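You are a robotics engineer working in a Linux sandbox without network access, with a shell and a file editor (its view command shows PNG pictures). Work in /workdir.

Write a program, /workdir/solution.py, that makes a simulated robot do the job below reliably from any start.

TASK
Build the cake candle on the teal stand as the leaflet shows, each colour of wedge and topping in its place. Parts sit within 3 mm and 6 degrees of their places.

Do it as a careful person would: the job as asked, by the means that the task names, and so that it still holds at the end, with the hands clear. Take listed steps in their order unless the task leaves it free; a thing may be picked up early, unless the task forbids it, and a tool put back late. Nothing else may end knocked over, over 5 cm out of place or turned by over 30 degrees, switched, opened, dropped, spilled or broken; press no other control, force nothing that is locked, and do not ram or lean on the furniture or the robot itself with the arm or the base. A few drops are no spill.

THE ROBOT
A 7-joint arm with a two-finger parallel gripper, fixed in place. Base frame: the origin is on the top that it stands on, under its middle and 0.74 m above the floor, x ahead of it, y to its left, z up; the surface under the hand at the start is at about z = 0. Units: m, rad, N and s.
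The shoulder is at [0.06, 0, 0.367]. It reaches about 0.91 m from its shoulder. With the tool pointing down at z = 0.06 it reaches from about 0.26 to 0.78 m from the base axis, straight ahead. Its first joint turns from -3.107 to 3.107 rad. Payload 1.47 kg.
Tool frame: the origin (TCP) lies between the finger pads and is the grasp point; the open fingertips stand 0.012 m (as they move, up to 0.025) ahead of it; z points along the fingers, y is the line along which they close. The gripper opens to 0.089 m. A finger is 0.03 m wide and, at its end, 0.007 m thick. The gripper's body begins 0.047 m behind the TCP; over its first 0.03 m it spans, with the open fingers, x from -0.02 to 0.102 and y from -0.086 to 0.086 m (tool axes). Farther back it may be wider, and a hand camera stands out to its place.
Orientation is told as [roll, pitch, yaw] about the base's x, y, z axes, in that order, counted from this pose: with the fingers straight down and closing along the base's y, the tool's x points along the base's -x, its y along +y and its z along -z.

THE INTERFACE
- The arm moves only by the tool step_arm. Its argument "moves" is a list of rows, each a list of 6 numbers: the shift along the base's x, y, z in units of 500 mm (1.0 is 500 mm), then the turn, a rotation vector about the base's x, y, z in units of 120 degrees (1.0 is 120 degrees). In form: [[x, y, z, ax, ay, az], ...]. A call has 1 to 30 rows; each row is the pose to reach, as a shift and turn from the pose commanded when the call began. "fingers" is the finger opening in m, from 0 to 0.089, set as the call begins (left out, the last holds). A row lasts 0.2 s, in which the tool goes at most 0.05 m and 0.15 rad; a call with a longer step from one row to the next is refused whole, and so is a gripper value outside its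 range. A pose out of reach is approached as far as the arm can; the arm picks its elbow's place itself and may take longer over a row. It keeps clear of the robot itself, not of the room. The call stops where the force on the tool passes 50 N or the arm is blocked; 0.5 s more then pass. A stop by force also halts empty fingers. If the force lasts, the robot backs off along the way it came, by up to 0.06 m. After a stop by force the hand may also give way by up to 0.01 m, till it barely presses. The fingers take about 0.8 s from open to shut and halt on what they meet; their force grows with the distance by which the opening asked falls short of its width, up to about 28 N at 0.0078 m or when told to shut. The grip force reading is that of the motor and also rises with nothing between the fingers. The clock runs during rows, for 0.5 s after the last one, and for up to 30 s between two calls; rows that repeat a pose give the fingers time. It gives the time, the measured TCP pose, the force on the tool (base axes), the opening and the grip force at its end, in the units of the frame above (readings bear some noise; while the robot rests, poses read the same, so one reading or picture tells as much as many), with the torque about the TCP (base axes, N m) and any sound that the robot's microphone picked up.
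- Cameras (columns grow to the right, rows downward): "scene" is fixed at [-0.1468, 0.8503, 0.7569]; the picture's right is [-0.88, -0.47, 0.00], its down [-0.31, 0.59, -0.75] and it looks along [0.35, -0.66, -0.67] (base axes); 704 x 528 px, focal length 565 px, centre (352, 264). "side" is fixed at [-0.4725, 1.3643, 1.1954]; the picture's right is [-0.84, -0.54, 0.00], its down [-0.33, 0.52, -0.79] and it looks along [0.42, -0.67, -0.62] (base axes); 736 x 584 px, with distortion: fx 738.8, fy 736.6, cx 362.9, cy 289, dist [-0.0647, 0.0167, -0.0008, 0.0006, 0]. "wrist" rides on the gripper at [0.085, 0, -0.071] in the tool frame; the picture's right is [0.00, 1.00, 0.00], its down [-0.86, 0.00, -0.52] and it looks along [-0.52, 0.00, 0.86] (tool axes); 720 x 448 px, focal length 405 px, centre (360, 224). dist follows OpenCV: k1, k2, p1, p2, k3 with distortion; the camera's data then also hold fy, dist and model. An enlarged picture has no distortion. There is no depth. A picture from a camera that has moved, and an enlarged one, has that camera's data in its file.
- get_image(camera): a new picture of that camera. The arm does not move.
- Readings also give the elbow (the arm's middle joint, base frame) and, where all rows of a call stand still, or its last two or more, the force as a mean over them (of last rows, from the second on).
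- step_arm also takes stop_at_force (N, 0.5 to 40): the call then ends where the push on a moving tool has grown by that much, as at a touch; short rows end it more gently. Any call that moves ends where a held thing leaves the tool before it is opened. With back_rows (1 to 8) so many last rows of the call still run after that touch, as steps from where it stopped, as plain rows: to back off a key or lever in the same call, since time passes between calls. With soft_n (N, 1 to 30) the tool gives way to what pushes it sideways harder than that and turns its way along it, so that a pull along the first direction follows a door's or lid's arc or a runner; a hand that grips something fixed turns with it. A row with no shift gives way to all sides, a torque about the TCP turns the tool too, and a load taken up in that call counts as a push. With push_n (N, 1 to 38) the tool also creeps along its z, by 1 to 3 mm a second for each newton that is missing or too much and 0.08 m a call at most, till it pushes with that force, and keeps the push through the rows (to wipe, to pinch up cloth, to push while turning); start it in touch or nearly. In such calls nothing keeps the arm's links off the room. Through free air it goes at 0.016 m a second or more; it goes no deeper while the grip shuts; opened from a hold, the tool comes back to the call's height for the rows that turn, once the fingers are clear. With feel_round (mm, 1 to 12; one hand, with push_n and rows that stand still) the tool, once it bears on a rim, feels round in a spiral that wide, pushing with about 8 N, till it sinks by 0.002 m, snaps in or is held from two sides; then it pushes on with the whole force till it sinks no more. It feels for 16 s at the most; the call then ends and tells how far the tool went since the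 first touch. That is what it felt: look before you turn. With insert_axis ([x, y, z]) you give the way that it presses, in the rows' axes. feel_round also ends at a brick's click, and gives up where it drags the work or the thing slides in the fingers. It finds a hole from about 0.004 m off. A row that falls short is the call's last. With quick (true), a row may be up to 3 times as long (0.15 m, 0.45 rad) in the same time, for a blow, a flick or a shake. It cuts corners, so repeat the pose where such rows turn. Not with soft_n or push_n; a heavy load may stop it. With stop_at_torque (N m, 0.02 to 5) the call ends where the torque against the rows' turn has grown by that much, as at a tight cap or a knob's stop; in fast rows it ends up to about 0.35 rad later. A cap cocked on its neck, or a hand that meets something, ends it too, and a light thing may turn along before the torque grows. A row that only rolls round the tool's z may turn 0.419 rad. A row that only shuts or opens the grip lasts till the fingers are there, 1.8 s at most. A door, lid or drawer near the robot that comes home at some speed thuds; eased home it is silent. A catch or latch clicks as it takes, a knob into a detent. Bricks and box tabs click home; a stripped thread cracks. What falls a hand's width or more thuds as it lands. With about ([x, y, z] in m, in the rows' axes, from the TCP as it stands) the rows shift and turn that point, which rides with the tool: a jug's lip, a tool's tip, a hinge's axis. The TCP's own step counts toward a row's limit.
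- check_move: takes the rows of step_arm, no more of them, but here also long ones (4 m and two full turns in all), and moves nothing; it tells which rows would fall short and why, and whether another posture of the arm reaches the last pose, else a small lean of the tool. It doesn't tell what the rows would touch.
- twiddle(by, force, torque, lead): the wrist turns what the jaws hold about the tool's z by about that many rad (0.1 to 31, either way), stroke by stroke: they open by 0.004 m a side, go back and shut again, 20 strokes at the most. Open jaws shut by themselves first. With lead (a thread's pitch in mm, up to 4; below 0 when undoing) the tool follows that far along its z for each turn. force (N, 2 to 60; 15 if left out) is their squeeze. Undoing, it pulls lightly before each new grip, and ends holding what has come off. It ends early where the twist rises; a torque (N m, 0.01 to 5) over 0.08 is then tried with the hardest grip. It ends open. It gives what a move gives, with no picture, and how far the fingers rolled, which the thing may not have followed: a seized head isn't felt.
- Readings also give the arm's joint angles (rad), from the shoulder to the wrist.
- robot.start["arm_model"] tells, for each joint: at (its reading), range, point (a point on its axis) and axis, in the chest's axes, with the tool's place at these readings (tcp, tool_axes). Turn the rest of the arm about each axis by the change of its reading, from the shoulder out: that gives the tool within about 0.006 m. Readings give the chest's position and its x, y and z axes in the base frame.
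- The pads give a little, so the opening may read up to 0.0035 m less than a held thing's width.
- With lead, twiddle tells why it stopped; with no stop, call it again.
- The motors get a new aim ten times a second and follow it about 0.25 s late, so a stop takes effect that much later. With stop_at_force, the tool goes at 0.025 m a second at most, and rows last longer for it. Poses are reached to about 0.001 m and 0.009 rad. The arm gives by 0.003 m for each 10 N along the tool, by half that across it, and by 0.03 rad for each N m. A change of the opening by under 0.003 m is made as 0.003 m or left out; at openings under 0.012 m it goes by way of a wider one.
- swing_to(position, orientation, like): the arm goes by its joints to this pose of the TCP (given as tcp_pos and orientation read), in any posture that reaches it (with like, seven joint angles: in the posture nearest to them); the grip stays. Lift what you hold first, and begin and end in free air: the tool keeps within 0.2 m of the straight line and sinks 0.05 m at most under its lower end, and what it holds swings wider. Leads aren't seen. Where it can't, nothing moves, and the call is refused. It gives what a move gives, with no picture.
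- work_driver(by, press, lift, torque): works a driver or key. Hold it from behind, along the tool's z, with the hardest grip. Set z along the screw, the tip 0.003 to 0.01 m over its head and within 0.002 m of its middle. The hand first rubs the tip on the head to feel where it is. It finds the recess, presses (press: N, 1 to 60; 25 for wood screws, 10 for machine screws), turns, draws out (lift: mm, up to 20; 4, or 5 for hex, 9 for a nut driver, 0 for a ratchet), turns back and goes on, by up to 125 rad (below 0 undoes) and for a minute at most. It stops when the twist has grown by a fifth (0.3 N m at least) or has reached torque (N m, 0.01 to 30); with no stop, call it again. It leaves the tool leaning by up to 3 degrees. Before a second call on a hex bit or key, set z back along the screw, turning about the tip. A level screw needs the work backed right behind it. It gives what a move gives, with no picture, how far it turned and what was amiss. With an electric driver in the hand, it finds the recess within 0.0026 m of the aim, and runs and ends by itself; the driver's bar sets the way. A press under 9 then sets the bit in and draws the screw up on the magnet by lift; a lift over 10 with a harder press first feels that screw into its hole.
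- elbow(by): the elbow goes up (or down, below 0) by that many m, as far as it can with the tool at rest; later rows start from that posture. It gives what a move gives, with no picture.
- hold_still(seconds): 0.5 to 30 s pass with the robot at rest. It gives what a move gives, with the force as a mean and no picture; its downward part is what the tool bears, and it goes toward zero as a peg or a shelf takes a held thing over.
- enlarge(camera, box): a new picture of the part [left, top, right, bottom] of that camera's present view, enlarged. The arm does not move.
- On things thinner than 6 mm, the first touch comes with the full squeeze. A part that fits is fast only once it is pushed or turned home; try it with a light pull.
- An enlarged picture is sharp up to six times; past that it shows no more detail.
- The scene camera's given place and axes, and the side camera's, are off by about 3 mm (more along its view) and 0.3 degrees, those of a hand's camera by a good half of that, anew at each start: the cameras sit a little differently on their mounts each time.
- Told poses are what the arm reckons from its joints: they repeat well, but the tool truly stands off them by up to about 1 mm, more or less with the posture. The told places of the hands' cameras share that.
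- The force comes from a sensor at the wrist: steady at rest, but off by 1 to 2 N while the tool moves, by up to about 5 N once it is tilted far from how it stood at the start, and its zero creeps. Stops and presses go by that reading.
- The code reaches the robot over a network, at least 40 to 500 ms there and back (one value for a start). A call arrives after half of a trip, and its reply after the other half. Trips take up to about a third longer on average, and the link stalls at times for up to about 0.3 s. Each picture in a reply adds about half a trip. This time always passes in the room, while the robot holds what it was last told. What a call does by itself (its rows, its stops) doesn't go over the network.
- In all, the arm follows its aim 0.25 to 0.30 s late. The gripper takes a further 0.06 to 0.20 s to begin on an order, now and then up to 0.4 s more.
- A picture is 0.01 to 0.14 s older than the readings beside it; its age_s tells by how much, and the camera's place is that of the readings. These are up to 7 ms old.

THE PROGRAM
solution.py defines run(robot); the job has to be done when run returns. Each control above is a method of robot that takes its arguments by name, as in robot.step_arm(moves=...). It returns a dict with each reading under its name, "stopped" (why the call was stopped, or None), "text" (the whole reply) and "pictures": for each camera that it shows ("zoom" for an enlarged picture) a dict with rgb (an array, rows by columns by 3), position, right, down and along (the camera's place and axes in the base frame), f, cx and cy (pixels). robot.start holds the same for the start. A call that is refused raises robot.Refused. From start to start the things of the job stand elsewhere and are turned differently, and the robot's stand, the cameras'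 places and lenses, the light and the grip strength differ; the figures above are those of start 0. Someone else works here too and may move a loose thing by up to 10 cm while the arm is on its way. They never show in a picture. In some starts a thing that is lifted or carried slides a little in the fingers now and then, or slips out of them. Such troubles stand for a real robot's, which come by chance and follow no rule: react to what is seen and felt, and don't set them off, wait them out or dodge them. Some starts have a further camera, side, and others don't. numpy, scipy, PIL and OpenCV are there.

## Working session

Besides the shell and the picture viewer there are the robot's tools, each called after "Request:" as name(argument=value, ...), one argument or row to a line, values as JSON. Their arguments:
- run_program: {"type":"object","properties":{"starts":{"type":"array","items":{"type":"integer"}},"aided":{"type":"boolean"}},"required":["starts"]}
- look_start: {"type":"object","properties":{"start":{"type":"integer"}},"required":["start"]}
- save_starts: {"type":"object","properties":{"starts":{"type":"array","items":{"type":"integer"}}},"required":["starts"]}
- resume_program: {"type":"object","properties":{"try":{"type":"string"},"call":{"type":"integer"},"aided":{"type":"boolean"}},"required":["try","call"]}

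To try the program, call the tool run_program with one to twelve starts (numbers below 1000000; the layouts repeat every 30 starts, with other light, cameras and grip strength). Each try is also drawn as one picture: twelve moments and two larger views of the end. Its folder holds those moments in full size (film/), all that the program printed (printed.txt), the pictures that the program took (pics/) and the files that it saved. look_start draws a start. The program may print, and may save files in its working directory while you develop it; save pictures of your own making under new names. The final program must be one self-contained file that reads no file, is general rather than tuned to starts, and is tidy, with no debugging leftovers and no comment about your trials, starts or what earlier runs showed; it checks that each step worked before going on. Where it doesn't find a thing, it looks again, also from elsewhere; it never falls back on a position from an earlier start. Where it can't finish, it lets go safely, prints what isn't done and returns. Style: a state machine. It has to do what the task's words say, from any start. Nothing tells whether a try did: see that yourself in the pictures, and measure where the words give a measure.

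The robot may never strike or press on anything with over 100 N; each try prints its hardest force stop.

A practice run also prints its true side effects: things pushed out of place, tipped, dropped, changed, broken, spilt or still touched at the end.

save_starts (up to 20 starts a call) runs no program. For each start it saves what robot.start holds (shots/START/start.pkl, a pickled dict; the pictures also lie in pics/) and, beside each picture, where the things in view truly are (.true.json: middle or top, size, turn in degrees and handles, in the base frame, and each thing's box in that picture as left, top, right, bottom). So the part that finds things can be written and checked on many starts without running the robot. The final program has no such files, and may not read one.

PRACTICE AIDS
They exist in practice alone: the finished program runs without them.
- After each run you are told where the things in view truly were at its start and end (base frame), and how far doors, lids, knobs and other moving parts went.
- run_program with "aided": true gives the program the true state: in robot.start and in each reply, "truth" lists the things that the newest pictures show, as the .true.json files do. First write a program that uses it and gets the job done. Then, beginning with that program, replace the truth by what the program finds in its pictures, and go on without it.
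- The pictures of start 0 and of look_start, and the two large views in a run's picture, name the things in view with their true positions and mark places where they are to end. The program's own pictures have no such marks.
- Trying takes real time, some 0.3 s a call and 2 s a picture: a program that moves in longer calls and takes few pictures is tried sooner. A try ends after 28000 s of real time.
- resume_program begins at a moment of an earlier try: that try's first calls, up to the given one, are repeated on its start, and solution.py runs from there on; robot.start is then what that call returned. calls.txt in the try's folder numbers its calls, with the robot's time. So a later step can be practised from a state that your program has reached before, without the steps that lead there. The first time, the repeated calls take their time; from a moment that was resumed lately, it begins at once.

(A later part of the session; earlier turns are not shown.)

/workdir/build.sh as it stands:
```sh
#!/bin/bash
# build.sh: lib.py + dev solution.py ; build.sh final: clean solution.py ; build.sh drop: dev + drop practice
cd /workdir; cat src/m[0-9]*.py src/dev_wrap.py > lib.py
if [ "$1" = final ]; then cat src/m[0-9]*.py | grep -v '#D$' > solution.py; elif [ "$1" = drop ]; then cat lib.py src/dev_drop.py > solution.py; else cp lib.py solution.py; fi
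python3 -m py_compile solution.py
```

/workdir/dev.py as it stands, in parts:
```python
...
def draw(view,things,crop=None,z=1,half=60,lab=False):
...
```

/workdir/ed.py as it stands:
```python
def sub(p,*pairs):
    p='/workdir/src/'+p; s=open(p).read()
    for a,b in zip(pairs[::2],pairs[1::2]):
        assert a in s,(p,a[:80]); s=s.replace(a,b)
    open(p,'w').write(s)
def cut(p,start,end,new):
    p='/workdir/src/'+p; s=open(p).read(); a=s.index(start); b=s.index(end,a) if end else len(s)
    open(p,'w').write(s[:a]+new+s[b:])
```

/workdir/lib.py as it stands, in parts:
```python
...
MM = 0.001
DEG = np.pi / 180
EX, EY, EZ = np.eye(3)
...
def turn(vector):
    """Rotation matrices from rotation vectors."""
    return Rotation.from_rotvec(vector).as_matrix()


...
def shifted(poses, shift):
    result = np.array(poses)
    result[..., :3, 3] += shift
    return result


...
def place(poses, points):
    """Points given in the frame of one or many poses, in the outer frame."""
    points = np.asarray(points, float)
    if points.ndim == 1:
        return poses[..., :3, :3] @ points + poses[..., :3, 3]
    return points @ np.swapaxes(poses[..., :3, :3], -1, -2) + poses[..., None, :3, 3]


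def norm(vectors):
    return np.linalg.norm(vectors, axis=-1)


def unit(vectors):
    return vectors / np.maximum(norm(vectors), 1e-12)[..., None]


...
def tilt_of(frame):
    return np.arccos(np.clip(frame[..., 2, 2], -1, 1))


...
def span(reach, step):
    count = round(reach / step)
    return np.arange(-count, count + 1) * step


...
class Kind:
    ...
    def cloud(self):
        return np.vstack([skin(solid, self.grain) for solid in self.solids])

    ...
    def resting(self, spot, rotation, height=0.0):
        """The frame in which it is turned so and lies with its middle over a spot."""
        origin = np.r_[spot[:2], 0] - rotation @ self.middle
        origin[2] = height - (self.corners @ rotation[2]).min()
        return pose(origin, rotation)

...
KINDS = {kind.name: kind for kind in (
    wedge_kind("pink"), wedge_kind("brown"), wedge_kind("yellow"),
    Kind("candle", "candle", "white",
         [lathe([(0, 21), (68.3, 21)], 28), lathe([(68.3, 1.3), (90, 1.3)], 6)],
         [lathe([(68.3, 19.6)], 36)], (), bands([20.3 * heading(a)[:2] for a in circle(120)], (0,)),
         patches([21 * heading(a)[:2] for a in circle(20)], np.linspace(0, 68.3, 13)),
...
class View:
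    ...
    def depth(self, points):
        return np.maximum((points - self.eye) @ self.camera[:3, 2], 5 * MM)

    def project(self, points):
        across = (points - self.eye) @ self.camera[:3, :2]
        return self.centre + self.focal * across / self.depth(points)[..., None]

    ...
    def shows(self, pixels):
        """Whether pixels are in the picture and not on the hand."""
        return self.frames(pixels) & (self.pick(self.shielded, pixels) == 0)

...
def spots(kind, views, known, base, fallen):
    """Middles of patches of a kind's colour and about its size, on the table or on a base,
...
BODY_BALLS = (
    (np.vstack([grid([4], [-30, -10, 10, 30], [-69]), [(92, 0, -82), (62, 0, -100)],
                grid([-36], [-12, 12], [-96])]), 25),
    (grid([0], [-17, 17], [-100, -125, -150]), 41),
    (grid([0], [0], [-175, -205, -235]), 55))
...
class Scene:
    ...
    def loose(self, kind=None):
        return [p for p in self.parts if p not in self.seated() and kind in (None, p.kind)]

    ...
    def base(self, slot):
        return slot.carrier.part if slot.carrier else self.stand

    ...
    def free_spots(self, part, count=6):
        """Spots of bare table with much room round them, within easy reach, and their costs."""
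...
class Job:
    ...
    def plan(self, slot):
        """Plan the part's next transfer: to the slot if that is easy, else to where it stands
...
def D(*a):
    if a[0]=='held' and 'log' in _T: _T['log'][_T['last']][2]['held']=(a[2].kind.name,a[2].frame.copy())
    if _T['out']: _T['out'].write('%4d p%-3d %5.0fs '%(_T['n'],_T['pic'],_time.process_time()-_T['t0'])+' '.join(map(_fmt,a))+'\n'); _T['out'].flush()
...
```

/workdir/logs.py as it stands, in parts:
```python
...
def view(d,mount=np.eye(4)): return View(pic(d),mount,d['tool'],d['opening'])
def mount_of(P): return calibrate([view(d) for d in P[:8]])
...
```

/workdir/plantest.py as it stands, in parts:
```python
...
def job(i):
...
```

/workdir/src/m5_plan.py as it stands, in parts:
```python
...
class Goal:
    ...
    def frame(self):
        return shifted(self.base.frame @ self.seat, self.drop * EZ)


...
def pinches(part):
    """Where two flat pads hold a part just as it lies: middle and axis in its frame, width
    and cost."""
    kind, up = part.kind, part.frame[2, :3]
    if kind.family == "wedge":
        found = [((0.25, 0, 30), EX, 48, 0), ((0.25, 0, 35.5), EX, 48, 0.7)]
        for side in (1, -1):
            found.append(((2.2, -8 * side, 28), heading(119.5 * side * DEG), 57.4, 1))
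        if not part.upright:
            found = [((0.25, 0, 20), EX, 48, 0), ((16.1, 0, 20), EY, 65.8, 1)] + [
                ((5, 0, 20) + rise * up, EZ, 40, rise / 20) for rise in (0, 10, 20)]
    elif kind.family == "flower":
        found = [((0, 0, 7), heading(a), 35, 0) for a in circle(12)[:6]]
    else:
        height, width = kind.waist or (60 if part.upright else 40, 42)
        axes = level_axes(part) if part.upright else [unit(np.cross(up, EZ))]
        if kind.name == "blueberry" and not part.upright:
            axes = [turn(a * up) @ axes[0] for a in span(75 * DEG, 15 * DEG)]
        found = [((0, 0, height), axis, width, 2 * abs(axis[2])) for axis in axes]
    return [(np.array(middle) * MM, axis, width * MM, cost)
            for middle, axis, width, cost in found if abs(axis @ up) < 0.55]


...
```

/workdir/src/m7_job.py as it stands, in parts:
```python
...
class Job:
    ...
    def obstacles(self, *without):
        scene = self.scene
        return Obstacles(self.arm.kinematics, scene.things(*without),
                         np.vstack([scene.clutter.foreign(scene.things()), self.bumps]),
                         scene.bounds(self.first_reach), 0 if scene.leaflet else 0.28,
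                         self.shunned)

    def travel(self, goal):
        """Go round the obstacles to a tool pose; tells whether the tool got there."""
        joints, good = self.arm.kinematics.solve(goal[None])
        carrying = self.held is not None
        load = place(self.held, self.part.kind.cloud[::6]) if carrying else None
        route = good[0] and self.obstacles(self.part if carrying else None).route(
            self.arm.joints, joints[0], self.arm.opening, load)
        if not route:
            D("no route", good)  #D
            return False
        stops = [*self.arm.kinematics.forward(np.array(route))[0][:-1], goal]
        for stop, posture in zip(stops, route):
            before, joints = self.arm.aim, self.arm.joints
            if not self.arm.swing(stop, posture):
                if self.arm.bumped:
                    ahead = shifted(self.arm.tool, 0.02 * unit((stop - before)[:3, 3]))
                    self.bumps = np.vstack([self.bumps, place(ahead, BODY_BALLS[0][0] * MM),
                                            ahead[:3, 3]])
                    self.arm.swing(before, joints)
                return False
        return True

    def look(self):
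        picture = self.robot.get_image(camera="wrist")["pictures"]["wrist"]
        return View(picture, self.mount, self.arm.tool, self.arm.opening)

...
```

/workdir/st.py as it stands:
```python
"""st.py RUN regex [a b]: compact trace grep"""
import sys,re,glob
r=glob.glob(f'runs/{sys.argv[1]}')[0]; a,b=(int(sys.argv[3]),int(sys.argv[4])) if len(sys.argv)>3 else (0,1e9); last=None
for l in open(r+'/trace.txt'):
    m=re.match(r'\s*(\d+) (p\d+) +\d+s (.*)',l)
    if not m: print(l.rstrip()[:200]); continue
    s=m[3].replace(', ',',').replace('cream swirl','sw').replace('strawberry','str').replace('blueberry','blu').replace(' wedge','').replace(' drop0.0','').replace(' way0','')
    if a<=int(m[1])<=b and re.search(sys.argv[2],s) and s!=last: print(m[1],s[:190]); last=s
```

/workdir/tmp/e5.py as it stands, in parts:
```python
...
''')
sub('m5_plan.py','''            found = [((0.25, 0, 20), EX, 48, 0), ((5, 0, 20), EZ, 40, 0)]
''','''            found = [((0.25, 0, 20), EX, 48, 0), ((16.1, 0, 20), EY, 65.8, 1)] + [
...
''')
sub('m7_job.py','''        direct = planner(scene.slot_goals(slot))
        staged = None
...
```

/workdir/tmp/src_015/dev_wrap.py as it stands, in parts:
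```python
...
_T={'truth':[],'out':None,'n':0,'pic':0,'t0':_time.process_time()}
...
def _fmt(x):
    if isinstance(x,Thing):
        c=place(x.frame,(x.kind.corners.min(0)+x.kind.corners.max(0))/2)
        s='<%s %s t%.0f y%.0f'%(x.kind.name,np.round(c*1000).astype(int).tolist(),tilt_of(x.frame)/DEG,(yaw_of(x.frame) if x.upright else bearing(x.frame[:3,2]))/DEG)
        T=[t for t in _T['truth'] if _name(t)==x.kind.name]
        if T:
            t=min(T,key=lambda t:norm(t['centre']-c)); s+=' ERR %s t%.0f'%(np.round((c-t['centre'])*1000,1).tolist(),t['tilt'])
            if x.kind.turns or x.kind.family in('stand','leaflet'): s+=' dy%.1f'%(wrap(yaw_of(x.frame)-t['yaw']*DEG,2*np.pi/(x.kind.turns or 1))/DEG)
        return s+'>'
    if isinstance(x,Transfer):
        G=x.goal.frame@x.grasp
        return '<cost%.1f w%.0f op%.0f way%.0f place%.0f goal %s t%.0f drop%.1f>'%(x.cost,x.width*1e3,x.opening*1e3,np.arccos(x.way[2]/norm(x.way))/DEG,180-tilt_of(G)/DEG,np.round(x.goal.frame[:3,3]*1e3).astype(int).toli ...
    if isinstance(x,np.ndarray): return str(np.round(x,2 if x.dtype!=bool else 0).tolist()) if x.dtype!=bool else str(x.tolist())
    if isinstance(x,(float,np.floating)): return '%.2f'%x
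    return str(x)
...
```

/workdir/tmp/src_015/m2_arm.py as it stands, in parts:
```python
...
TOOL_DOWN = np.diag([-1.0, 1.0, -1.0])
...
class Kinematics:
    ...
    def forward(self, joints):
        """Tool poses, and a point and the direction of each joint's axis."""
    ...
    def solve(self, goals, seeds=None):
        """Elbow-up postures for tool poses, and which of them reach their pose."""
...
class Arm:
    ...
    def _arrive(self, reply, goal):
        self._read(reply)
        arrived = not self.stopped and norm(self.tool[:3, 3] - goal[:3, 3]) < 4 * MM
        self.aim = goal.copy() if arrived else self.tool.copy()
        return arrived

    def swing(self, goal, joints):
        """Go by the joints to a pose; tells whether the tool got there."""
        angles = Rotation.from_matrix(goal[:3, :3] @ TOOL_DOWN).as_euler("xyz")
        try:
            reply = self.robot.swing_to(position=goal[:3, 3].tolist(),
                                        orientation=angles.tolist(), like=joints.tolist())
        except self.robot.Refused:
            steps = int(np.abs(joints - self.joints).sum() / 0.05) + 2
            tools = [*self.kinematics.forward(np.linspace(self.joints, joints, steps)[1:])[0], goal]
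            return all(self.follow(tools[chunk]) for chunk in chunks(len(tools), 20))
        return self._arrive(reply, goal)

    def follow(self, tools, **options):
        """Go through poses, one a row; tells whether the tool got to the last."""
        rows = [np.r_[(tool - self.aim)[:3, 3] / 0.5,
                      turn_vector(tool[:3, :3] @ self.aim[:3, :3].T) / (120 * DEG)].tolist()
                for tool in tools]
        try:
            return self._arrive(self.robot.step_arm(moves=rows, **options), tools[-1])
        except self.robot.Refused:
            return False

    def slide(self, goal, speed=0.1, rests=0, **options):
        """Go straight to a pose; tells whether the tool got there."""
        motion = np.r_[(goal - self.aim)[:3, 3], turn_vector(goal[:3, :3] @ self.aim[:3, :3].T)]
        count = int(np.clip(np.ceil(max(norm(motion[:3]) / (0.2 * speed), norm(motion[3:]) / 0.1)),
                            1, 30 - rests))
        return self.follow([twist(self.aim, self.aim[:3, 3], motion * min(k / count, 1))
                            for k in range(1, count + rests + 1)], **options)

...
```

```bash
cd /workdir; python3 - <<'E'
from ed import *
cut('m2_arm.py','    def swing(self, goal, joints):','    def follow(self','''    def swing(self, goal, joints, splits=4):
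        """Go by the joints to a pose, in shorter legs where a long one is refused; tells
        whether the tool got there."""
        angles = Rotation.from_matrix(goal[:3, :3] @ TOOL_DOWN).as_euler("xyz")
        try:
            reply = self.robot.swing_to(position=goal[:3, 3].tolist(),
                                        orientation=angles.tolist(), like=joints.tolist())
        except self.robot.Refused:
            D("split", splits, self.joints, joints)  #D
            if not splits or np.abs(joints - self.joints).max() < 0.25:
                return self.slide(goal)
            halfway = (self.joints + joints) / 2
            return (self.swing(self.kinematics.forward(halfway[None])[0][0], halfway, splits - 1)
                    and self.swing(goal, joints, splits - 1))
        return self._arrive(reply, goal)

''')
cut('m7_job.py','    def travel(self, goal):','    def look(self):','''    def travel(self, goal, replans=3):
        """Go round the obstacles to a tool pose; tells whether the tool got there."""
        arm, carrying = self.arm, self.held is not None
        joints, good = arm.kinematics.solve(goal[None])
        load = place(self.held, self.part.kind.cloud[::6]) if carrying else None
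        route = good[0] and self.obstacles(self.part if carrying else None).route(
            arm.joints, joints[0], arm.opening, load)
        if not route:
            D("no route", good)  #D
            return False
        stops = [*arm.kinematics.forward(np.array(route))[0][:-1], goal]
        for stop, posture in zip(stops, route):
            before, joints = arm.aim, arm.joints
            if not arm.swing(stop, posture):
                if arm.bumped:
                    ahead = shifted(arm.tool, 0.02 * unit((stop - before)[:3, 3]))
                    self.bumps = np.vstack([self.bumps, place(ahead, BODY_BALLS[0][0] * MM),
                                            ahead[:3, 3]])
                    arm.swing(before, joints)
                return False
            if stop is not goal and np.abs(arm.joints - posture).max() > 0.3:
                D("replan", arm.joints, posture)  #D
                return replans > 0 and self.travel(goal, replans - 1)
        return True

''')
E
./build.sh; cat tmp/t6.py; cat tmp/t4.py; cat lab.py; cat ov.py; cat dev.py
```

```text
import sys; sys.path.insert(0,'/workdir')
from plantest import *
for i in (12,2):
  for name in ('pink wedge','candle'):
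    for rest in KINDS[name].rests:
      for yaw in (20,130):
        j=job(i); s=j.scene; p=s.loose(KINDS[name])[0]; spot=s.free_spots(p)[1][0]
        p.frame=p.kind.resting(spot,turn(yaw*DEG*EZ)@turn(rest)); slot=[x for x in s.slots if x.kind is p.kind][0]; out=[]
        for n in range(5):
            j.part=p; t0=time.time(); j.plan(slot); t=j.transfer
            out.append('f%d w%s %s %.0fs'%(p.kind.fall(p.frame[:3,:3])/DEG,t and round(t.width*1e3),desc(t,p),time.time()-t0))
            if not t or j.slot: break
            p.frame=t.goal.base.frame@t.goal.seat
        print(i,name[:5],' | '.join(out[:-1] if j.slot and t else out).replace(' op16','').replace(' way0','').replace(' d0','').replace('->robot ',''),flush=True)
import sys,glob; sys.path.insert(0,'/workdir')
from logs import *
out=[]
for i in range(30):
    P,S,R=true_things(i); out.append(max(norm((p.middle-S.middle)[:2]) for p in P))
print(np.round(sorted(out),2))
P=load('015_start132'); M=mount_of(P); V={d['n']:(view(d,M),d) for d in P if d['n']>152 and d['cam']=='wrist'}
K=KINDS['yellow wedge']; T=[]
for ns in ([155],[158],[163],[166],[169],[191],[198],[217],[158,163],[175,188],[213,217,220],[244]):
    vs=[V[n][0] for n in ns]; d=V[ns[0]][1]; others=list({tuple(np.round(t.middle,2)):t for n in V if n<226 for t in tthings(V[n][1]) if t.tilt<10}.values())
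    t0=time.time(); sp=spots(K,vs,others,None,True); sp=min(sp,key=lambda s:norm(s-(.478,.105,.03))) if sp else None
    if sp is None: print(ns,'no spot'); sp=np.array([.47,.11,.03])
    th,score,lead=locate(K,sp,vs,others,.012,None,None,True)
    print(ns,np.round(sp*1e3),lib._fmt(th),np.round(th.frame[2,:3],2),round(th.level*1e3,1),'score %.2f lead %.2f %.1fs'%(score,lead,time.time()-t0))
    v=vs[0]; im=draw(v,[],th.middle,2,70) ; o=np.round(v.project(th.middle))-70
    for u in features(th,v)[1]: cv2.circle(im,tuple(np.round((u-o+.5)*2-.5).astype(int).tolist()),1,(0,255,0),-1)
    T.append(im)
cv2.imwrite('tmp/a.png',np.vstack([np.hstack(T[k:k+4]) for k in (0,4,8)]))
"""lab.py RUN x,y,z n n ...: crops round a point, picture and labels"""
from logs import *
import sys
P=load(sys.argv[1]); M=mount_of(P); p=np.array([float(x) for x in sys.argv[2].split(',')])*MM; T=[]
for n in sys.argv[3:]:
    d=[d for d in P if d['n']==int(n)][0]; v=view(d,M)
    T.append(np.vstack([draw(v,[],p,2,55),draw(v,[],p,2,55,True)]))
cv2.imwrite('tmp/a.png',np.hstack(T))
from logs import *
import sys
tiles=[]
for spec in sys.argv[1:]:
    run,ns=spec.split(':'); P=load(run); M=mount_of(P); print(run,(M[:3,3]/MM).round(2),(turn_vector(M[:3,:3])/DEG).round(2))
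    for n in ns.split(','):
        d=[d for d in P if d['n']==int(n)][0]; v=view(d,M); im=draw(v,[t for t in tthings(d) if t.tilt<3]+v.fingers); cv2.putText(im,run[-2:]+':'+n,(5,15),0,.5,(0,0,255),1); tiles.append(im)
if len(tiles)%2: tiles.append(tiles[0]*0)
cv2.imwrite('tmp/a.png',np.vstack([np.hstack(tiles[i:i+2]) for i in range(0,len(tiles),2)]))
from data import *
from lib import *
import lib, time
PAL=np.array([(150,190,220),(0,110,255),(255,255,255),(0,0,0),(30,50,110),(200,140,255),(0,230,230),(0,0,255),(255,0,0),(200,0,160),(180,180,60),(0,255,0)],np.uint8)
import cv2
def views_of(D,tags=None,mount=np.eye(4)): return [View(d['pic'],mount,d['tool'],d['opening']) for d in D if d['tag']!='scene' and (tags is None or d['tag'] in tags)]
def draw(view,things,crop=None,z=1,half=60,lab=False):
    im=(PAL[view.labels] if lab else view.rgb[:,:,::-1]).copy(); o=np.zeros(2)
    if crop is not None:
        o=np.round(view.project(crop))-half
        im=cv2.warpAffine(im,np.array([[1,0,-o[0]],[0,1,-o[1]]],float),(2*half,2*half))
    im=cv2.resize(im,None,fx=z,fy=z,interpolation=cv2.INTER_CUBIC) if z!=1 else im
    for t in things:
        for pcs in [t.kind.painted]+[[h] for h in t.kind.holes]:
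            for u in view.outline(t.frame,pcs,70 if pcs is t.kind.painted else 12)[1]:
                u=(u-o+.5)*z-.5
                if abs(u).max()<5000: cv2.circle(im,tuple(np.round(u).astype(int).tolist()),1 if z>1 else 0,(0,255,0),-1)
    return im
def true_things(i):
    L=layout(i); out=[]
    for n,p,yaw,tilt,h in L['parts']:
        out.append(Thing(KINDS[n],flat_pose(p[0],p[1],0,yaw) if tilt<5 else KINDS[n].resting(p,turn(yaw*EZ)@turn(tilt*DEG*EY))))
    return out,Thing(STAND,L['stand']),Thing(RACK,L['rack'])
FLAT=freedom([.005*EX,.005*EY],[.1*EZ])
```

```bash
cd /workdir; python3 st.py 017_start83 'plan|DROP|SLIP|grip |TOUCH' | grep -n -i 'pink\|yellow\|brown\|grip' | sed -n 1,60p | cut -c1-200
```

```text
1:28 plan <pink [328,7,24] t0 y-139 ERR [0.8,0.9,-0.5] t0 dy0.2> 0 <cost0.3 w48 op64 place10 goal [464,144,30] t0> None
2:35 grip 47.50 48.00 [0.17,0.26,0.34]
3:45 plan <brown [613,176,24] t0 y57 ERR [-0.4,-3.0,-0.5] t0 dy-0.3> 2 <cost0.9 w48 op64 place0 goal [451,98,30] t0> None
4:52 grip 47.50 48.00 [0.29,-0.32,0.64]
6:56 SLIP <brown [615,176,24] t0 y56 ERR [1.8,-3.0,-0.5] t0 dy-0.6>
7:65 plan <brown [604,185,24] t90 y52 ERR [0.2,-1.6,0.0] t90 dy89.9> 2 None <cost1.3 w66 op82 place0 goal [468,356,24] t90>
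8:72 grip 66.00 66.05 [-0.35,-0.29,0.06]
9:84 plan <brown [484,376,24] t91 y52 ERR [1.8,-2.5,-0.0] t90 dy-9.3> 2 None <cost3.2 w66 op82 place1 goal [500,369,24] t90>
10:91 grip 66.00 65.80 [-0.18,-0.04,-0.16]
11:103 plan <brown [475,375,24] t90 y172 ERR [1.4,-0.9,0.1] t90 dy-3.3> 2 None <cost3.1 w66 op82 place0 goal [460,375,24] t90>
12:110 grip 66.00 65.80 [0.32,-0.5,0.56]
13:119 plan <brown [327,191,24] t0 y128 ERR [1.3,-0.8,-0.5] t0 dy-0.1> 2 <cost1.0 w48 op64 place0 goal [451,98,30] t0> None
14:127 grip 47.50 48.00 [0.35,0.49,0.74]
15:138 plan <yellow [411,-45,24] t0 y-86 ERR [-0.1,-0.6,-0.5] t0 dy-1.1> 4 <cost1.0 w48 op64 place0 goal [485,66,30] t0> None
16:145 grip 0.00 48.00 [-0.32,0.26,-0.46]
17:147 plan <yellow [410,-45,24] t0 y-86 ERR [-1.3,-1.5,-0.5] t0 dy-1.0> 4 <cost0.8 w48 op64 place0 goal [485,66,30] t0> None
18:150 plan <yellow [350,-5,24] t0 y51 ERR [-3.0,-4.4,-0.5] t0 dy131.6> 4 <cost1.0 w48 op64 place0 goal [485,66,30] t0> None
19:153 plan <yellow [584,24,24] t0 y140 ERR [0.4,-1.6,-0.5] t0 dy0.3> 4 <cost3.1 w48 op64 place0 goal [485,66,30] t0> None
20:160 grip 47.50 48.00 [0.13,0.01,-0.16]
21:170 plan <pink [632,308,24] t0 y-108 ERR [-0.2,-1.3,-0.5] t0 dy-0.3> 6 <cost0.7 w48 op64 place0 goal [528,79,29] t0> None
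22:178 grip 47.50 48.00 [-0.15,0.63,0.24]
23:191 plan <brown [483,372,24] t90 y-8 ERR [1.5,-1.4,-0.2] t90 dy4.9> 8 None <cost3.6 w40 op56 place19 goal [536,293,24] t90>
24:198 grip 40.00 40.00 [-0.0,0.05,0.45]
25:216 plan <brown [531,319,24] t90 y105 ERR [0.7,-1.9,0.2] t90 dy2.9> 8 None <cost3.0 w66 op82 place0 goal [533,293,24] t90>
26:223 grip 66.00 65.80 [0.06,0.06,0.39]
27:235 plan <brown [527,317,25] t91 y105 ERR [1.8,-1.6,0.7] t90 dy-11.6> 8 None <cost12.0 w66 op82 place31 goal [528,312,0] t0>
28:240 plan <yellow [354,-3,24] t0 y-82 ERR [0.7,-1.8,-0.5] t0 dy-0.6> 10 <cost1.9 w48 op64 place0 goal [508,158,30] t0> None
29:249 grip 47.50 48.00 [-0.46,0.16,0.34]
31:253 SLIP <yellow [352,-2,24] t0 y-81 ERR [-1.0,-1.1,-0.5] t0 dy-0.3>
32:259 plan <yellow [409,49,23] t0 y-87 ERR [-0.8,-3.0,-0.5] t0 dy-0.7> 10 <cost3.3 w48 op64 place0 goal [508,158,30] t0> None
33:268 grip 47.50 48.00 [-0.2,-0.21,0.14]
34:279 plan <brown [526,318,24] t90 y105 ERR [1.5,-1.1,-0.5] t90 dy-3.2> 8 None <cost3.5 w40 op56 place19 goal [535,317,24] t90>
35:286 grip 40.00 40.00 [-0.04,0.33,0.45]
36:299 plan <brown [513,306,24] t90 y-158 ERR [1.3,-2.6,0.0] t90 dy83.4> 8 None <cost2.0 w66 op82 place0 goal [500,324,24] t90>
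37:306 grip 66.00 65.80 [0.3,-0.21,0.12]
38:318 plan <brown [519,309,24] t90 y-37 ERR [1.6,-2.1,-0.3] t90 dy-5.6> 8 None <cost3.5 w40 op56 place19 goal [498,304,24] t90>
39:325 grip 40.00 40.00 [0.87,0.32,0.27]
40:337 plan <brown [522,309,24] t90 y17 ERR [0.4,-0.9,0.0] t90 dy-55.7> 8 None <cost2.0 w66 op82 place0 goal [501,326,24] t90>
41:344 grip 66.00 65.80 [0.14,-0.41,0.74]
42:357 plan <brown [521,310,24] t90 y-43 ERR [0.8,-1.8,0.0] t90 dy118.6> 8 None <cost9.7 w66 op82 place30 goal [516,312,0] t0>
43:361 plan <brown [521,310,23] t90 y-43 ERR [1.4,-2.3,-0.9] t90 dy-0.2> 8 None <cost3.7 w40 op56 place19 goal [502,297,24] t90>
44:369 grip 40.00 40.00 [-0.8,-0.16,-0.1]
45:381 plan <brown [517,318,24] t90 y52 ERR [2.1,-2.3,0.0] t90 dy74.7> 8 None <cost2.1 w66 op82 place0 goal [497,305,24] t90>
46:392 plan <brown [516,318,24] t90 y52 ERR [0.8,-1.6,0.0] t90 dy78.5> 8 None <cost2.1 w66 op82 place0 goal [536,309,24] t90>
47:399 grip 66.00 65.80 [0.05,-0.1,-0.17]
48:411 plan <brown [511,312,24] t90 y172 ERR [1.6,-1.5,0.1] t90 dy0.4> 8 None <cost3.1 w66 op82 place0 goal [508,331,24] t90>
49:418 grip 66.00 65.80 [-0.68,0.0,0.02]
50:430 plan <brown [517,311,24] t90 y-67 ERR [0.2,-2.1,-0.0] t90 dy-1.7> 8 None <cost2.9 w66 op82 place0 goal [524,294,24] t90>
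51:437 grip 66.00 65.80 [-0.18,-0.04,0.09]
52:450 plan <brown [512,313,24] t90 y113 ERR [0.3,-1.8,0.0] t90 dy-4.4> 8 None <cost3.5 w66 op82 place0 goal [532,300,24] t90>
53:458 grip 66.00 65.80 [-0.18,-0.04,0.5]
54:470 plan <brown [512,316,24] t91 y144 ERR [0.2,-2.8,-0.1] t90 dy15.0> 8 None <cost3.2 w66 op82 place5 goal [518,332,24] t90>
55:477 grip 66.00 66.18 [-0.38,-0.38,0.32]
56:489 plan <brown [516,311,24] t90 y-97 ERR [1.6,-2.4,-0.2] t90 dy-3.0> 8 None <cost3.4 w40 op56 place19 goal [496,314,24] t90>
57:496 grip 40.00 40.00 [-0.28,-0.07,-0.12]
58:508 plan <brown [519,307,24] t90 y-12 ERR [0.1,-2.3,0.1] t90 dy0.3> 8 None <cost3.8 w66 op82 place0 goal [531,299,24] t90>
59:516 grip 66.00 65.80 [-0.19,-0.51,0.08]
60:529 plan <brown [511,315,24] t90 y138 ERR [1.4,-2.1,0.1] t90 dy-6.4> 8 None <cost3.4 w66 op82 place0 goal [535,318,24] t90>
61:537 grip 66.00 65.80 [0.66,-0.31,0.21]
62:549 plan <brown [514,309,24] t90 y-162 ERR [0.4,-3.0,0.1] t90 dy-2.2> 8 None <cost3.3 w66 op82 place0 goal [522,293,24] t90>
```

```bash
cd /workdir; cat plantest.py | head -40; python3 - <<'E'
from ed import *
sub('m5_plan.py','''            found = [((0.25, 0, 20), EX, 48, 0), ((16.1, 0, 20), EY, 65.8, 1)] + [
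                ((5, 0, 20) + rise * up, EZ, 40, rise / 20) for rise in (0, 10, 20)]
''','''            found = [((0.25, 0, 20), EX, 48, 0)] + [
                ((16.1, 0, 20 + off), EY, 65.8, 1 + abs(off) / 20) for off in span(14, 7)] + [
                ((5, 0, 20) + rise * up, EZ, 40, rise / 20) for rise in (0, 10, 20)]
''')
sub('dev_wrap.py',"        T=[t for t in _T['truth']","        if x.kind.family=='wedge' and not x.upright: s+=' up%s'%np.round(x.frame[2,:3],1).tolist()\n        T=[t for t in _T['truth']")
E
./build.sh; cat > tmp/t7.py <<'E'
import sys; sys.path.insert(0,'/workdir')
from plantest import *
rng=np.random.default_rng(int(sys.argv[1]))
def code(p):
    u=p.frame[2,:3]
    return 'UP' if u[2]>.9 else 'down' if u[2]<-.9 else 'arc' if u[0]<-.9 else 'inner' if u[0]>.9 else 'flank'
for i in map(int,sys.argv[2:]):
    name='pink wedge'
    for rest in KINDS[name].rests[1:]:
      for k in range(2):
        j=job(i); s=j.scene; p=s.loose(KINDS[name])[0]; spot=p.middle if k else s.free_spots(p)[1][0]
        p.frame=p.kind.resting(spot,turn(rng.uniform(0,7)*EZ)@turn(rest)); slot=[x for x in s.slots if x.kind is p.kind][0]; out=[]
        for n in range(6):
            j.part=p; t0=time.time(); j.plan(slot); t=j.transfer
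            if j.slot and t: out.append('UP'); break
            if t: a=p.frame@t.grasp; b=t.goal.frame@t.grasp
            out.append('%s %s %.0fs'%(code(p),t and 'w%d c%.1f %d>%d'%(t.width*1e3,t.cost,180-tilt_of(a)/DEG,180-tilt_of(b)/DEG),time.time()-t0))
            if not t: break
            p.frame=t.goal.base.frame@t.goal.seat
        print(i,' | '.join(out),flush=True)
E
(python3 tmp/t7.py 0 12 23 > tmp/o1.txt & python3 tmp/t7.py 1 2 9 > tmp/o2.txt; wait); cat tmp/o1.txt tmp/o2.txt
```

```text
from dev import *
from lib import _fmt
def world(i):
    P,S,R=true_things(i); L=layout(i).get('leaflet'); L=(L if L is not None else S.frame@pose((.02,.305,0)))@pose((0,-.0965,0))
    return P,S,R,Thing(LEAFLET,L)
def desc(t,part):
    if t is None: return 'None'
    T=part.frame@t.grasp; G=t.goal.frame@t.grasp
    return 'c%.1f pick%d place%d op%d way%d ->%s t%d d%d'%(t.cost,180-tilt_of(T)/DEG,180-tilt_of(G)/DEG,(t.opening-t.width)*1e3,np.arccos(t.way[2]/norm(t.way))/DEG,t.goal.base.kind.name[:5],round(tilt_of(t.goal.frame)/DEG),round(t.goal.drop*1e3))
class R0:
    class Refused(Exception): pass
def job(i):
    r=R0(); r.start=start(i); r.start.setdefault('stopped',None); j=Job(r); s=j.scene
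    P,s.stand,s.rack,s.leaflet=world(i); s.parts=[Part(p.kind,p.frame) for p in P]
    import pickle; LY=pickle.load(open('tmp/lying.pkl','rb'))
    for k,p in enumerate(s.parts):
        if (i,k) in LY and not p.upright and tilt_of(LY[i,k])>.5: p.frame=p.kind.resting(place(LY[i,k],p.kind.middle),tipped(LY[i,k][:3,:3],tilt_of(p.frame)))
    if i==18: s.leaflet.frame=flat_pose(.648,-.037,0,-48*DEG)
    LF={24:(689,-116,-137)}
    if i in LF: s.leaflet.frame=flat_pose(LF[i][0]*MM,LF[i][1]*MM,0,LF[i][2]*DEG)@pose((0,-.0965,0))
    c=s.clutter; loc=place(np.linalg.inv(s.stand.frame),c.cells); ok=(abs(loc[:,0])<.62)&(loc[:,1]>-.6)&(loc[:,1]<.39)
    c.bare=c.cells[ok]; c.sides=footprint(c.bare); j.arm.joints=RAISED_POSTURE.copy()
    return j
if __name__=='__main__':
  for i in map(int,sys.argv[1:]):
    j=job(i); s=j.scene; out=[]
    for n in range(40):
        s.settle(); slots=[x for x in s.slots if not x.done and x.tries<5 and s.base(x)]
        if not slots: break
        step=min(x.step for x in slots); pairs=[(x,p) for x in slots if x.step==step for p in s.loose(x.kind)]
        slot,p=min(pairs,key=lambda q:(q[1].tries//3,q[1].upright)); j.part=p; slot.tries+=1; p.tries+=1; t0=time.time(); j.plan(slot); t=j.transfer
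        if t is None or t.cost>6 or not p.upright or time.time()-t0>3: out.append('%s t%d: %s %.0fs'%(p.kind.name[:5],round(tilt_of(p.frame)/DEG),desc(t,p),time.time()-t0))
        if t: p.frame=t.goal.base.frame@t.goal.seat
        else: p.tries+=3
    print(i,'ALL' if all(x.done for x in s.slots) else 'FAIL','\n   '.join(out),flush=True)
12 flank w40 c9.2 19>39 0s | inner w65 c7.6 45>44 0s | UP
12 flank w40 c1.8 25>25 2s | flank w40 c9.1 19>40 0s | inner w65 c5.5 32>57 0s | UP
12 arc w65 c8.4 20>69 0s | UP
12 arc w65 c2.5 15>15 1s | arc w65 c8.4 20>69 1s | UP
12 inner w65 c5.5 32>57 0s | UP
12 inner w65 c5.6 31>57 0s | UP
12 down w65 c12.3 31>68 1s | inner w65 c5.5 32>58 0s | UP
12 down w48 c1.1 18>18 3s | down w65 c13.6 31>47 2s | arc w65 c8.5 20>69 1s | UP
23 flank w40 c9.0 19>39 0s | inner w65 c7.4 45>44 1s | UP
23 flank w40 c9.1 9>50 0s | inner w65 c5.3 32>58 0s | UP
23 arc w65 c8.3 20>69 0s | UP
23 arc w65 c1.1 0>0 1s | arc w65 c8.3 20>70 1s | UP
23 inner w65 c5.4 32>58 0s | UP
23 inner w65 c6.0 20>69 0s | UP
23 down w65 c12.5 31>68 1s | inner w65 c5.3 31>57 0s | UP
23 down w65 c15.2 19>80 1s | inner w65 c5.4 31>57 0s | UP
2 flank w40 c9.2 9>49 0s | inner w65 c5.5 31>57 0s | UP
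2 flank w40 c9.1 20>40 0s | inner w65 c5.5 32>58 0s | UP
2 arc w65 c8.6 20>70 0s | UP
2 arc w65 c8.5 20>70 1s | UP
2 inner w65 c6.9 45>45 1s | UP
2 inner w65 c5.5 31>57 0s | UP
2 down w65 c13.8 19>59 2s | arc w65 c8.5 20>70 1s | UP
2 down w65 c12.7 31>68 1s | inner w65 c5.9 20>70 0s | UP
9 flank w40 c9.3 19>39 1s | inner w65 c5.5 31>58 0s | UP
9 flank w40 c9.2 9>50 0s | inner w65 c5.5 32>58 0s | UP
9 arc w65 c8.5 20>70 1s | UP
9 arc w65 c8.6 20>70 1s | UP
9 inner w65 c5.9 19>69 0s | UP
9 inner w65 c5.6 32>57 0s | UP
9 down w65 c15.4 19>80 1s | inner w65 c5.9 20>70 0s | UP
9 down w65 c15.4 19>80 1s | inner w65 c5.9 19>70 0s | UP
```

```bash
cd /workdir; for r in 102 82 83 86 88 92; do echo == $r; python3 st.py 017_start$r 'candle' | grep -v misfit | grep -v held | sed -n 1,12p | cut -c1-170; done 2>&1 | grep -v 'merit' | head -70
```

```text
== 102
22 found <candle [641,375,45] t0 y0 ERR [-0.4,1.4,0.0] t0>
184 plan <candle [641,375,45] t0 y0 ERR [-0.4,1.4,0.0] t0> 12 <cost0.2 w42 op58 place0 goal [459,219,30] t0> None
187 relocate 4 0.96 0.94 1 <candle [640,376,45] t0 y-0 ERR [-1.4,1.8,0.0] t0>
193 DROP candle 0.36 31.39
195 SLIP <candle [640,376,45] t0 y0 ERR [-1.4,1.8,0.0] t0>
199 found <candle [552,340,45] t0 y-73 ERR [0.6,0.8,0.0] t0>
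202 relocate 2 0.96 0.94 0.07 <candle [551,340,45] t0 y13 ERR [-0.4,1.4,-0.0] t0>
205 relocate 3 0.97 0.94 0.13 <candle [550,340,45] t0 y-166 ERR [-0.7,0.8,0.0] t0>
205 plan <candle [550,340,45] t0 y-73 ERR [-0.7,0.8,0.0] t0> 12 <cost0.2 w42 op58 place0 goal [459,219,30] t0> None
208 relocate 4 0.97 0.94 0.13 <candle [551,340,45] t0 y159 ERR [-0.3,1.1,0.0] t0>
223 relocate 1 0.94 0.94 1 <candle [459,220,74] t0 y-135 ERR [-0.2,1.5,-0.5] t0>
== 82
21 found <candle [137,671,45] t0 y-0 ERR [-0.3,-0.8,0.0] t0>
286 plan <candle [137,671,45] t0 y-0 ERR [-0.3,-0.8,0.0] t0> 12 <cost0.2 w42 op58 place0 goal [268,429,30] t0> None
289 relocate 2 0.95 0.94 1 <candle [136,672,45] t0 y0 ERR [-0.5,-0.2,0.0] t0>
296 DROP candle 0.47 31.19
298 SLIP <candle [136,672,45] t0 y-0 ERR [-0.5,-0.2,0.0] t0>
301 found <candle [199,570,45] t0 y64 ERR [-1.7,-0.3,-0.0] t0>
304 relocate 2 0.96 0.94 0.22 <candle [200,570,45] t0 y-155 ERR [-1.1,-0.2,0.0] t0>
304 plan <candle [200,570,45] t0 y64 ERR [-1.1,-0.2,0.0] t0> 12 <cost0.3 w42 op58 place0 goal [268,429,30] t0> None
309 relocate 3 0.97 0.94 0.25 <candle [199,570,45] t0 y-99 ERR [-1.6,-0.2,0.0] t0>
324 relocate 1 0.82 0.82 1 <candle [270,428,75] t0 y135 ERR [-0.4,-1.0,-0.4] t0>
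775 plan <candle [271,429,75] t0 y-90 ERR [-2.4,0.6,-0.3] t0> 12 <cost0.6 w42 op58 place10 goal [268,430,30] t0> None
778 relocate 4 0.91 0.84 1 <candle [270,429,75] t0 y-90 ERR [-3.2,0.6,-0.1] t0>
== 83
24 found <candle [374,271,45] t0 y-0 ERR [1.1,0.6,0.0] t0>
720 plan <candle [374,271,45] t0 y-0 ERR [1.1,0.6,0.0] t0> 12 <cost0.2 w42 op58 place0 goal [494,112,30] t0> None
723 relocate 4 0.93 0.94 1 <candle [373,269,45] t0 y0 ERR [-0.1,-0.8,0.0] t0>
729 DROP candle 0.17 24.29
731 SLIP <candle [373,269,45] t0 y-0 ERR [-0.1,-0.8,0.0] t0>
734 found <candle [417,233,45] t0 y29 ERR [0.2,-0.4,-0.0] t0>
737 relocate 2 0.96 0.94 0.18 <candle [418,233,45] t0 y-85 ERR [1.0,0.0,-0.0] t0>
737 plan <candle [418,233,45] t0 y29 ERR [1.0,0.0,-0.0] t0> 12 <cost0.3 w42 op58 place0 goal [494,112,30] t0> None
741 relocate 3 0.97 0.94 0.42 <candle [418,233,45] t0 y110 ERR [0.8,-0.4,0.0] t0>
756 relocate 1 0.91 0.91 1 <candle [496,112,75] t0 y59 ERR [0.1,-1.2,0.1] t0>
759 relocate 2 0.94 0.94 1 <candle [497,110,75] t0 y-136 ERR [0.6,-2.7,0.1] t0>
== 86
22 found <candle [112,721,45] t0 y-0 ERR [-0.8,0.3,0.0] t0>
206 plan <candle [112,721,45] t0 y-0 ERR [-0.8,0.3,0.0] t0> 12 <cost0.3 w42 op58 place0 goal [270,480,30] t0> None
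210 relocate 3 0.96 0.94 1 <candle [113,721,45] t0 y-0 ERR [-0.4,0.5,0.0] t0>
210 plan <candle [113,721,45] t0 y-0 ERR [-0.4,0.5,0.0] t0> 12 <cost0.4 w42 op58 place10 goal [270,480,30] t0> None
213 relocate 4 0.97 0.94 1 <candle [113,722,45] t0 y-0 ERR [-0.4,0.6,0.0] t0>
219 DROP candle 0.36 23.43
221 SLIP <candle [113,722,45] t0 y-0 ERR [-0.4,0.6,0.0] t0>
224 found <candle [225,630,21] t90 y-178 ERR [-23.0,-0.0,0.0] t90>
227 relocate 2 0.53 0.42 0.01 <candle [226,631,21] t90 y-177 ERR [-22.0,0.9,-0.4] t90>
227 relocate 1 0.41 0.41 0.14 <candle [226,631,20] t90 y-177 ERR [-22.0,1.4,-0.8] t90>
231 relocate 3 0.50 0.44 0.03 <candle [225,629,21] t90 y-178 ERR [-23.2,-0.7,0.0] t90>
231 relocate 1 0.44 0.44 0.14 <candle [226,628,20] t89 y-178 ERR [-22.2,-1.7,-1.2] t90>
== 88
22 found <candle [318,576,45] t0 y-0 ERR [0.2,-1.5,0.0] t0>
230 plan <candle [318,576,45] t0 y-0 ERR [0.2,-1.5,0.0] t0> 12 <cost0.2 w42 op58 place0 goal [271,429,30] t0> None
233 relocate 4 0.96 0.94 1 <candle [319,577,45] t0 y0 ERR [1.0,0.2,0.0] t0>
239 DROP candle 0.76 19.51
241 SLIP <candle [319,577,45] t0 y-0 ERR [1.0,0.2,0.0] t0>
244 found <candle [270,426,81] t114 y98 ERR [-2.1,18.9,-11.2] t66>
248 relocate 2 0.50 0.68 0.08 <candle [273,426,82] t114 y98 ERR [0.6,19.3,-10.3] t66>
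248 relocate 1 0.70 0.70 0.25 <candle [273,426,82] t114 y98 ERR [0.6,19.4,-10.4] t66>
248 plan <candle [273,426,82] t114 y98 ERR [0.6,19.3,-10.3] t66> 12 None <cost10.6 w42 op58 place69 goal [24,516,0] t0>
253 relocate 3 0.78 0.79 0.09 <candle [269,427,83] t114 y98 ERR [-2.6,20.0,-9.1] t66>
301 relocate 1 0.00 0.00 0.00 <candle [542,-60,45] t0 y155 ERR [60.8,48.5,24.0] t90>
305 found <candle [480,-108,21] t90 y98 ERR [-1.4,1.3,0.0] t90>
== 92
19 found <candle [351,627,45] t0 y-0 ERR [-2.1,0.2,0.0] t0>
1052 plan <candle [351,627,45] t0 y-0 ERR [-2.1,0.2,0.0] t0> 12 <cost0.1 w42 op58 place0 goal [268,480,31] t0> None
1055 relocate 3 0.96 0.94 1 <candle [351,628,45] t0 y-0 ERR [-2.1,1.0,0.0] t0>
1062 DROP candle 0.84 33.44
1064 SLIP <candle [351,628,45] t0 y-0 ERR [-2.1,1.0,0.0] t0>
1070 found <candle [364,588,21] t90 y51 ERR [-1.9,1.3,0.0] t90>
```

```bash
cd /workdir; cat > tmp/c1.py <<'E'
import sys; sys.path.insert(0,'/workdir')
from logs import *
T=[]
for run,a,b,st in (('017_start86',222,275,2),('017_start88',242,420,7),('017_start92',1065,1100,1)):
    P=load(run); M=mount_of(P); k=0
    for d in P:
        if a<=d['n']<=b and d['cam']=='wrist':
            c=[t for t in d['truth'] if 'candle' in t['name'] and 'stand' not in t['name'] and t['tilt']>20]
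            if not c: continue
            v=view(d,M); p=np.array(c[0]['centre'])
            if not v.shows(v.project(p)) or v.depth(p)>.35: continue
            k+=1
            if k>(3 if st!=7 else 6): break
            h=int(60*MM*v.focal/v.depth(p)); im=cv2.resize(draw(v,[],p,1,h),(260,260),interpolation=cv2.INTER_CUBIC); cv2.putText(im,'%s:%d'%(run[-2:],d['n']),(3,12),0,.45,(0,0,255),1); T.append(im)
while len(T)%4: T.append(T[0]*0)
cv2.imwrite('tmp/a.png',np.vstack([np.hstack(T[k:k+4]) for k in range(0,len(T),4)]))
E
python3 tmp/c1.py
```

```text
(no output)
```

View /workdir/tmp/a.png

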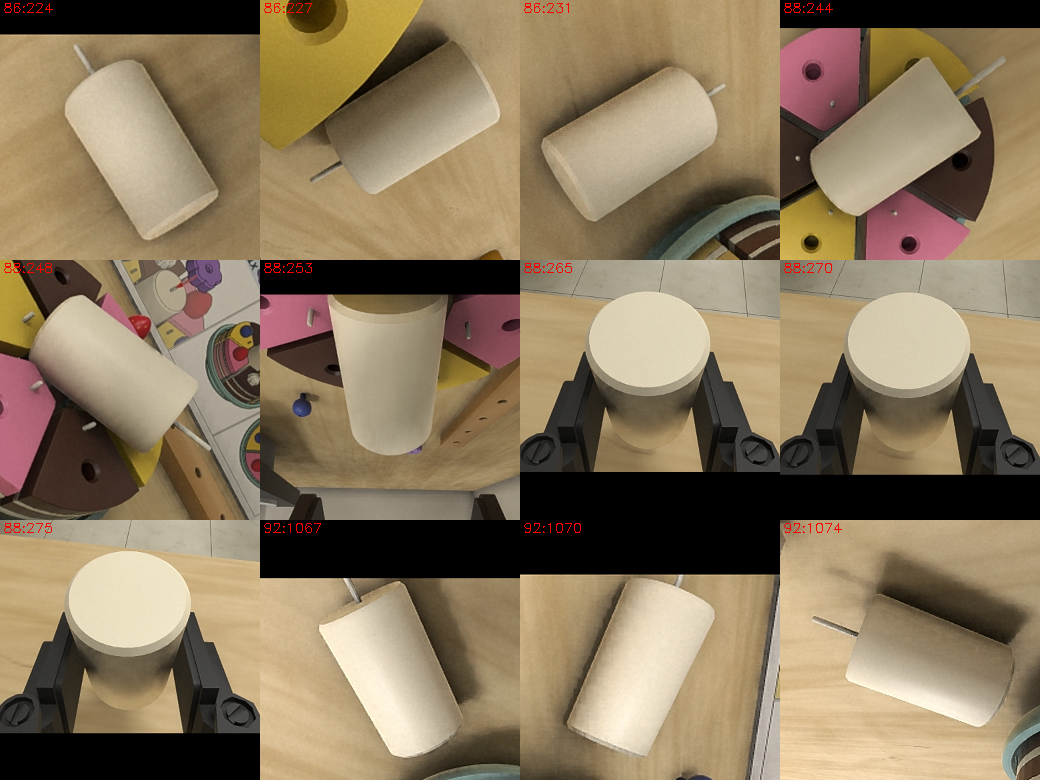

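```bash
cd /workdir; python3 st.py 017_start88 'candle|straight' 300 2000| grep -v 'merit\|held' | cut -c1-150 | tail -22; cat > tmp/c2.py <<'E'
import sys; sys.path.insert(0,'/workdir')
from logs import *
T=[]
P=load('017_start88'); M=mount_of(P); k=0
for d in P[-45:]:
    if d['cam']=='wrist':
        c=[t for t in d['truth'] if 'candle' in t['name'] and 'stand' not in t['name'] and t['tilt']>20]
        if not c: continue
        v=view(d,M); p=np.array(c[0]['centre'])
        if not v.shows(v.project(p)): continue
        sp=spots(KINDS['candle'],[v],[],None,True); sp=[s for s in sp if norm(s-p)<.08]
        print(d['n'],p,round(v.depth(p),2),np.round(np.array(sp)*1e3).tolist())
        if len(T)<6:
          h=int(70*MM*v.focal/v.depth(p)); T.append(np.vstack([cv2.resize(draw(v,[],p,1,h,l),(180,180)) for l in (0,1)]))
cv2.imwrite('tmp/a.png',np.hstack(T))
E
python3 tmp/c2.py
```

```text
311 relocate 1 0.39 0.39 0.13 <candle [483,-131,21] t90 y-83 ERR [2.4,-21.9,0.0] t90>
314 relocate 3 0.62 0.77 0.03 <candle [480,-108,21] t90 y97 ERR [-0.6,0.8,0.0] t90>
317 relocate 4 0.58 0.50 0.01 <candle [480,-108,21] t90 y97 ERR [-1.0,1.2,0.0] t90>
317 relocate 1 0.60 0.60 0.12 <candle [478,-110,19] t91 y99 ERR [-3.5,-1.0,-2.2] t90>
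317 plan <candle [480,-108,21] t90 y97 ERR [-1.0,1.2,0.0] t90> 12 None <cost4.3 w42 op58 place58 goal [96,528,0] t0>
320 relocate 4 0.62 0.92 0.00 <candle [483,-132,21] t90 y-83 ERR [1.7,-23.2,0.0] t90>
320 plan <candle [483,-132,21] t90 y-83 ERR [1.7,-23.2,0.0] t90> 12 None <cost4.3 w42 op58 place58 goal [96,528,0] t0>
324 relocate 4 0.66 0.53 0.00 <candle [484,-131,21] t90 y-83 ERR [2.6,-22.1,0.0] t90>
324 relocate 1 0.49 0.49 0.00 <candle [484,-132,22] t90 y-83 ERR [2.8,-22.7,0.7] t90>
367 relocate 1 0.03 0.03 0.01 <candle [-64,529,96] t153 y-5 ERR [-29.4,-0.6,74.6] t90>
370 found <candle [-34,529,21] t90 y-11 ERR [0.6,-1.0,0.0] t90>
374 relocate 2 0.00 0.00 0.11 <candle [-112,641,51] t147 y108 ERR [-77.3,110.8,30.4] t90>
374 relocate 1 0.00 0.00 0.00 <candle [-137,647,63] t150 y-153 ERR [-102.1,117.2,42.0] t90>
377 found <candle [-34,529,21] t90 y-11 ERR [0.8,-1.2,0.0] t90>
381 relocate 2 0.00 0.00 0.00 <candle [-138,401,67] t23 y-48 ERR [-103.0,-129.5,45.9] t90>
381 relocate 1 0.00 0.00 0.00 <candle [-140,408,67] t25 y-168 ERR [-104.6,-122.3,45.7] t90>
438 found <candle [-34,529,21] t90 y-11 ERR [0.7,-1.1,0.0] t90>
442 relocate 2 -0.00 0.00 0.00 <candle [-130,415,56] t29 y-77 ERR [-95.3,-114.9,35.0] t90>
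442 relocate 1 0.00 0.00 0.00 <candle [-142,411,48] t145 y43 ERR [-107.2,-119.4,26.9] t90>
445 found <candle [-35,529,21] t90 y-11 ERR [0.3,-0.9,0.0] t90>
448 relocate 2 0.00 0.00 0.16 <candle [-125,448,72] t137 y41 ERR [-90.2,-82.4,51.0] t90>
448 relocate 1 0.00 0.00 0.00 <candle [-136,412,82] t38 y-58 ERR [-100.9,-117.6,61.5] t90>
360 [0.022 0.517 0.08 ] 0.13 []
367 [-0.035  0.53   0.021] 0.23 [[-38.0, 528.0, 68.0], [-20.0, 525.0, 68.0]]
370 [-0.035  0.53   0.021] 0.3 [[-46.0, 531.0, 68.0], [-81.0, 568.0, 68.0], [-81.0, 554.0, 68.0], [-80.0, 539.0, 68.0]]
374 [-0.035  0.53   0.021] 0.18 [[-97.0, 545.0, 68.0]]
377 [-0.035  0.53   0.021] 0.3 [[-55.0, 533.0, 68.0], [-39.0, 530.0, 68.0]]
381 [-0.035  0.53   0.021] 0.18 [[-95.0, 523.0, 68.0], [-59.0, 476.0, 68.0]]
385 [-0.035  0.53   0.021] 0.36 [[-42.0, 557.0, 68.0], [-23.0, 553.0, 68.0]]
392 [-0.035  0.53   0.021] 0.38 [[-54.0, 513.0, 68.0]]
407 [-0.035  0.53   0.021] 0.38 [[-19.0, 539.0, 68.0]]
410 [-0.035  0.53   0.021] 0.58 []
416 [-0.035  0.53   0.021] 0.42 []
424 [-0.035  0.53   0.021] 0.34 [[-4.0, 542.0, 68.0]]
435 [-0.035  0.53   0.021] 0.36 [[-51.0, 559.0, 68.0], [-22.0, 553.0, 68.0]]
438 [-0.035  0.53   0.021] 0.3 [[-42.0, 531.0, 68.0]]
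442 [-0.035  0.53   0.021] 0.18 [[-94.0, 521.0, 68.0], [-58.0, 477.0, 68.0], [-43.0, 474.0, 68.0]]
445 [-0.035  0.53   0.021] 0.3 [[-54.0, 533.0, 68.0], [-37.0, 530.0, 68.0]]
448 [-0.035  0.53   0.021] 0.18 [[-95.0, 521.0, 68.0], [-59.0, 476.0, 68.0]]
476 [-0.035  0.53   0.021] 0.58 []
482 [-0.035  0.53   0.021] 0.42 []
490 [-0.035  0.53   0.021] 0.34 []
501 [-0.035  0.53   0.021] 0.36 [[-47.0, 558.0, 68.0], [-21.0, 552.0, 68.0]]
508 [-0.035  0.53   0.021] 0.38 [[-51.0, 512.0, 68.0]]
514 [-0.035  0.53   0.021] 0.36 [[-2.0, 514.0, 68.0]]
516 [-0.035  0.53   0.021] 0.36 [[-2.0, 514.0, 68.0]]
```

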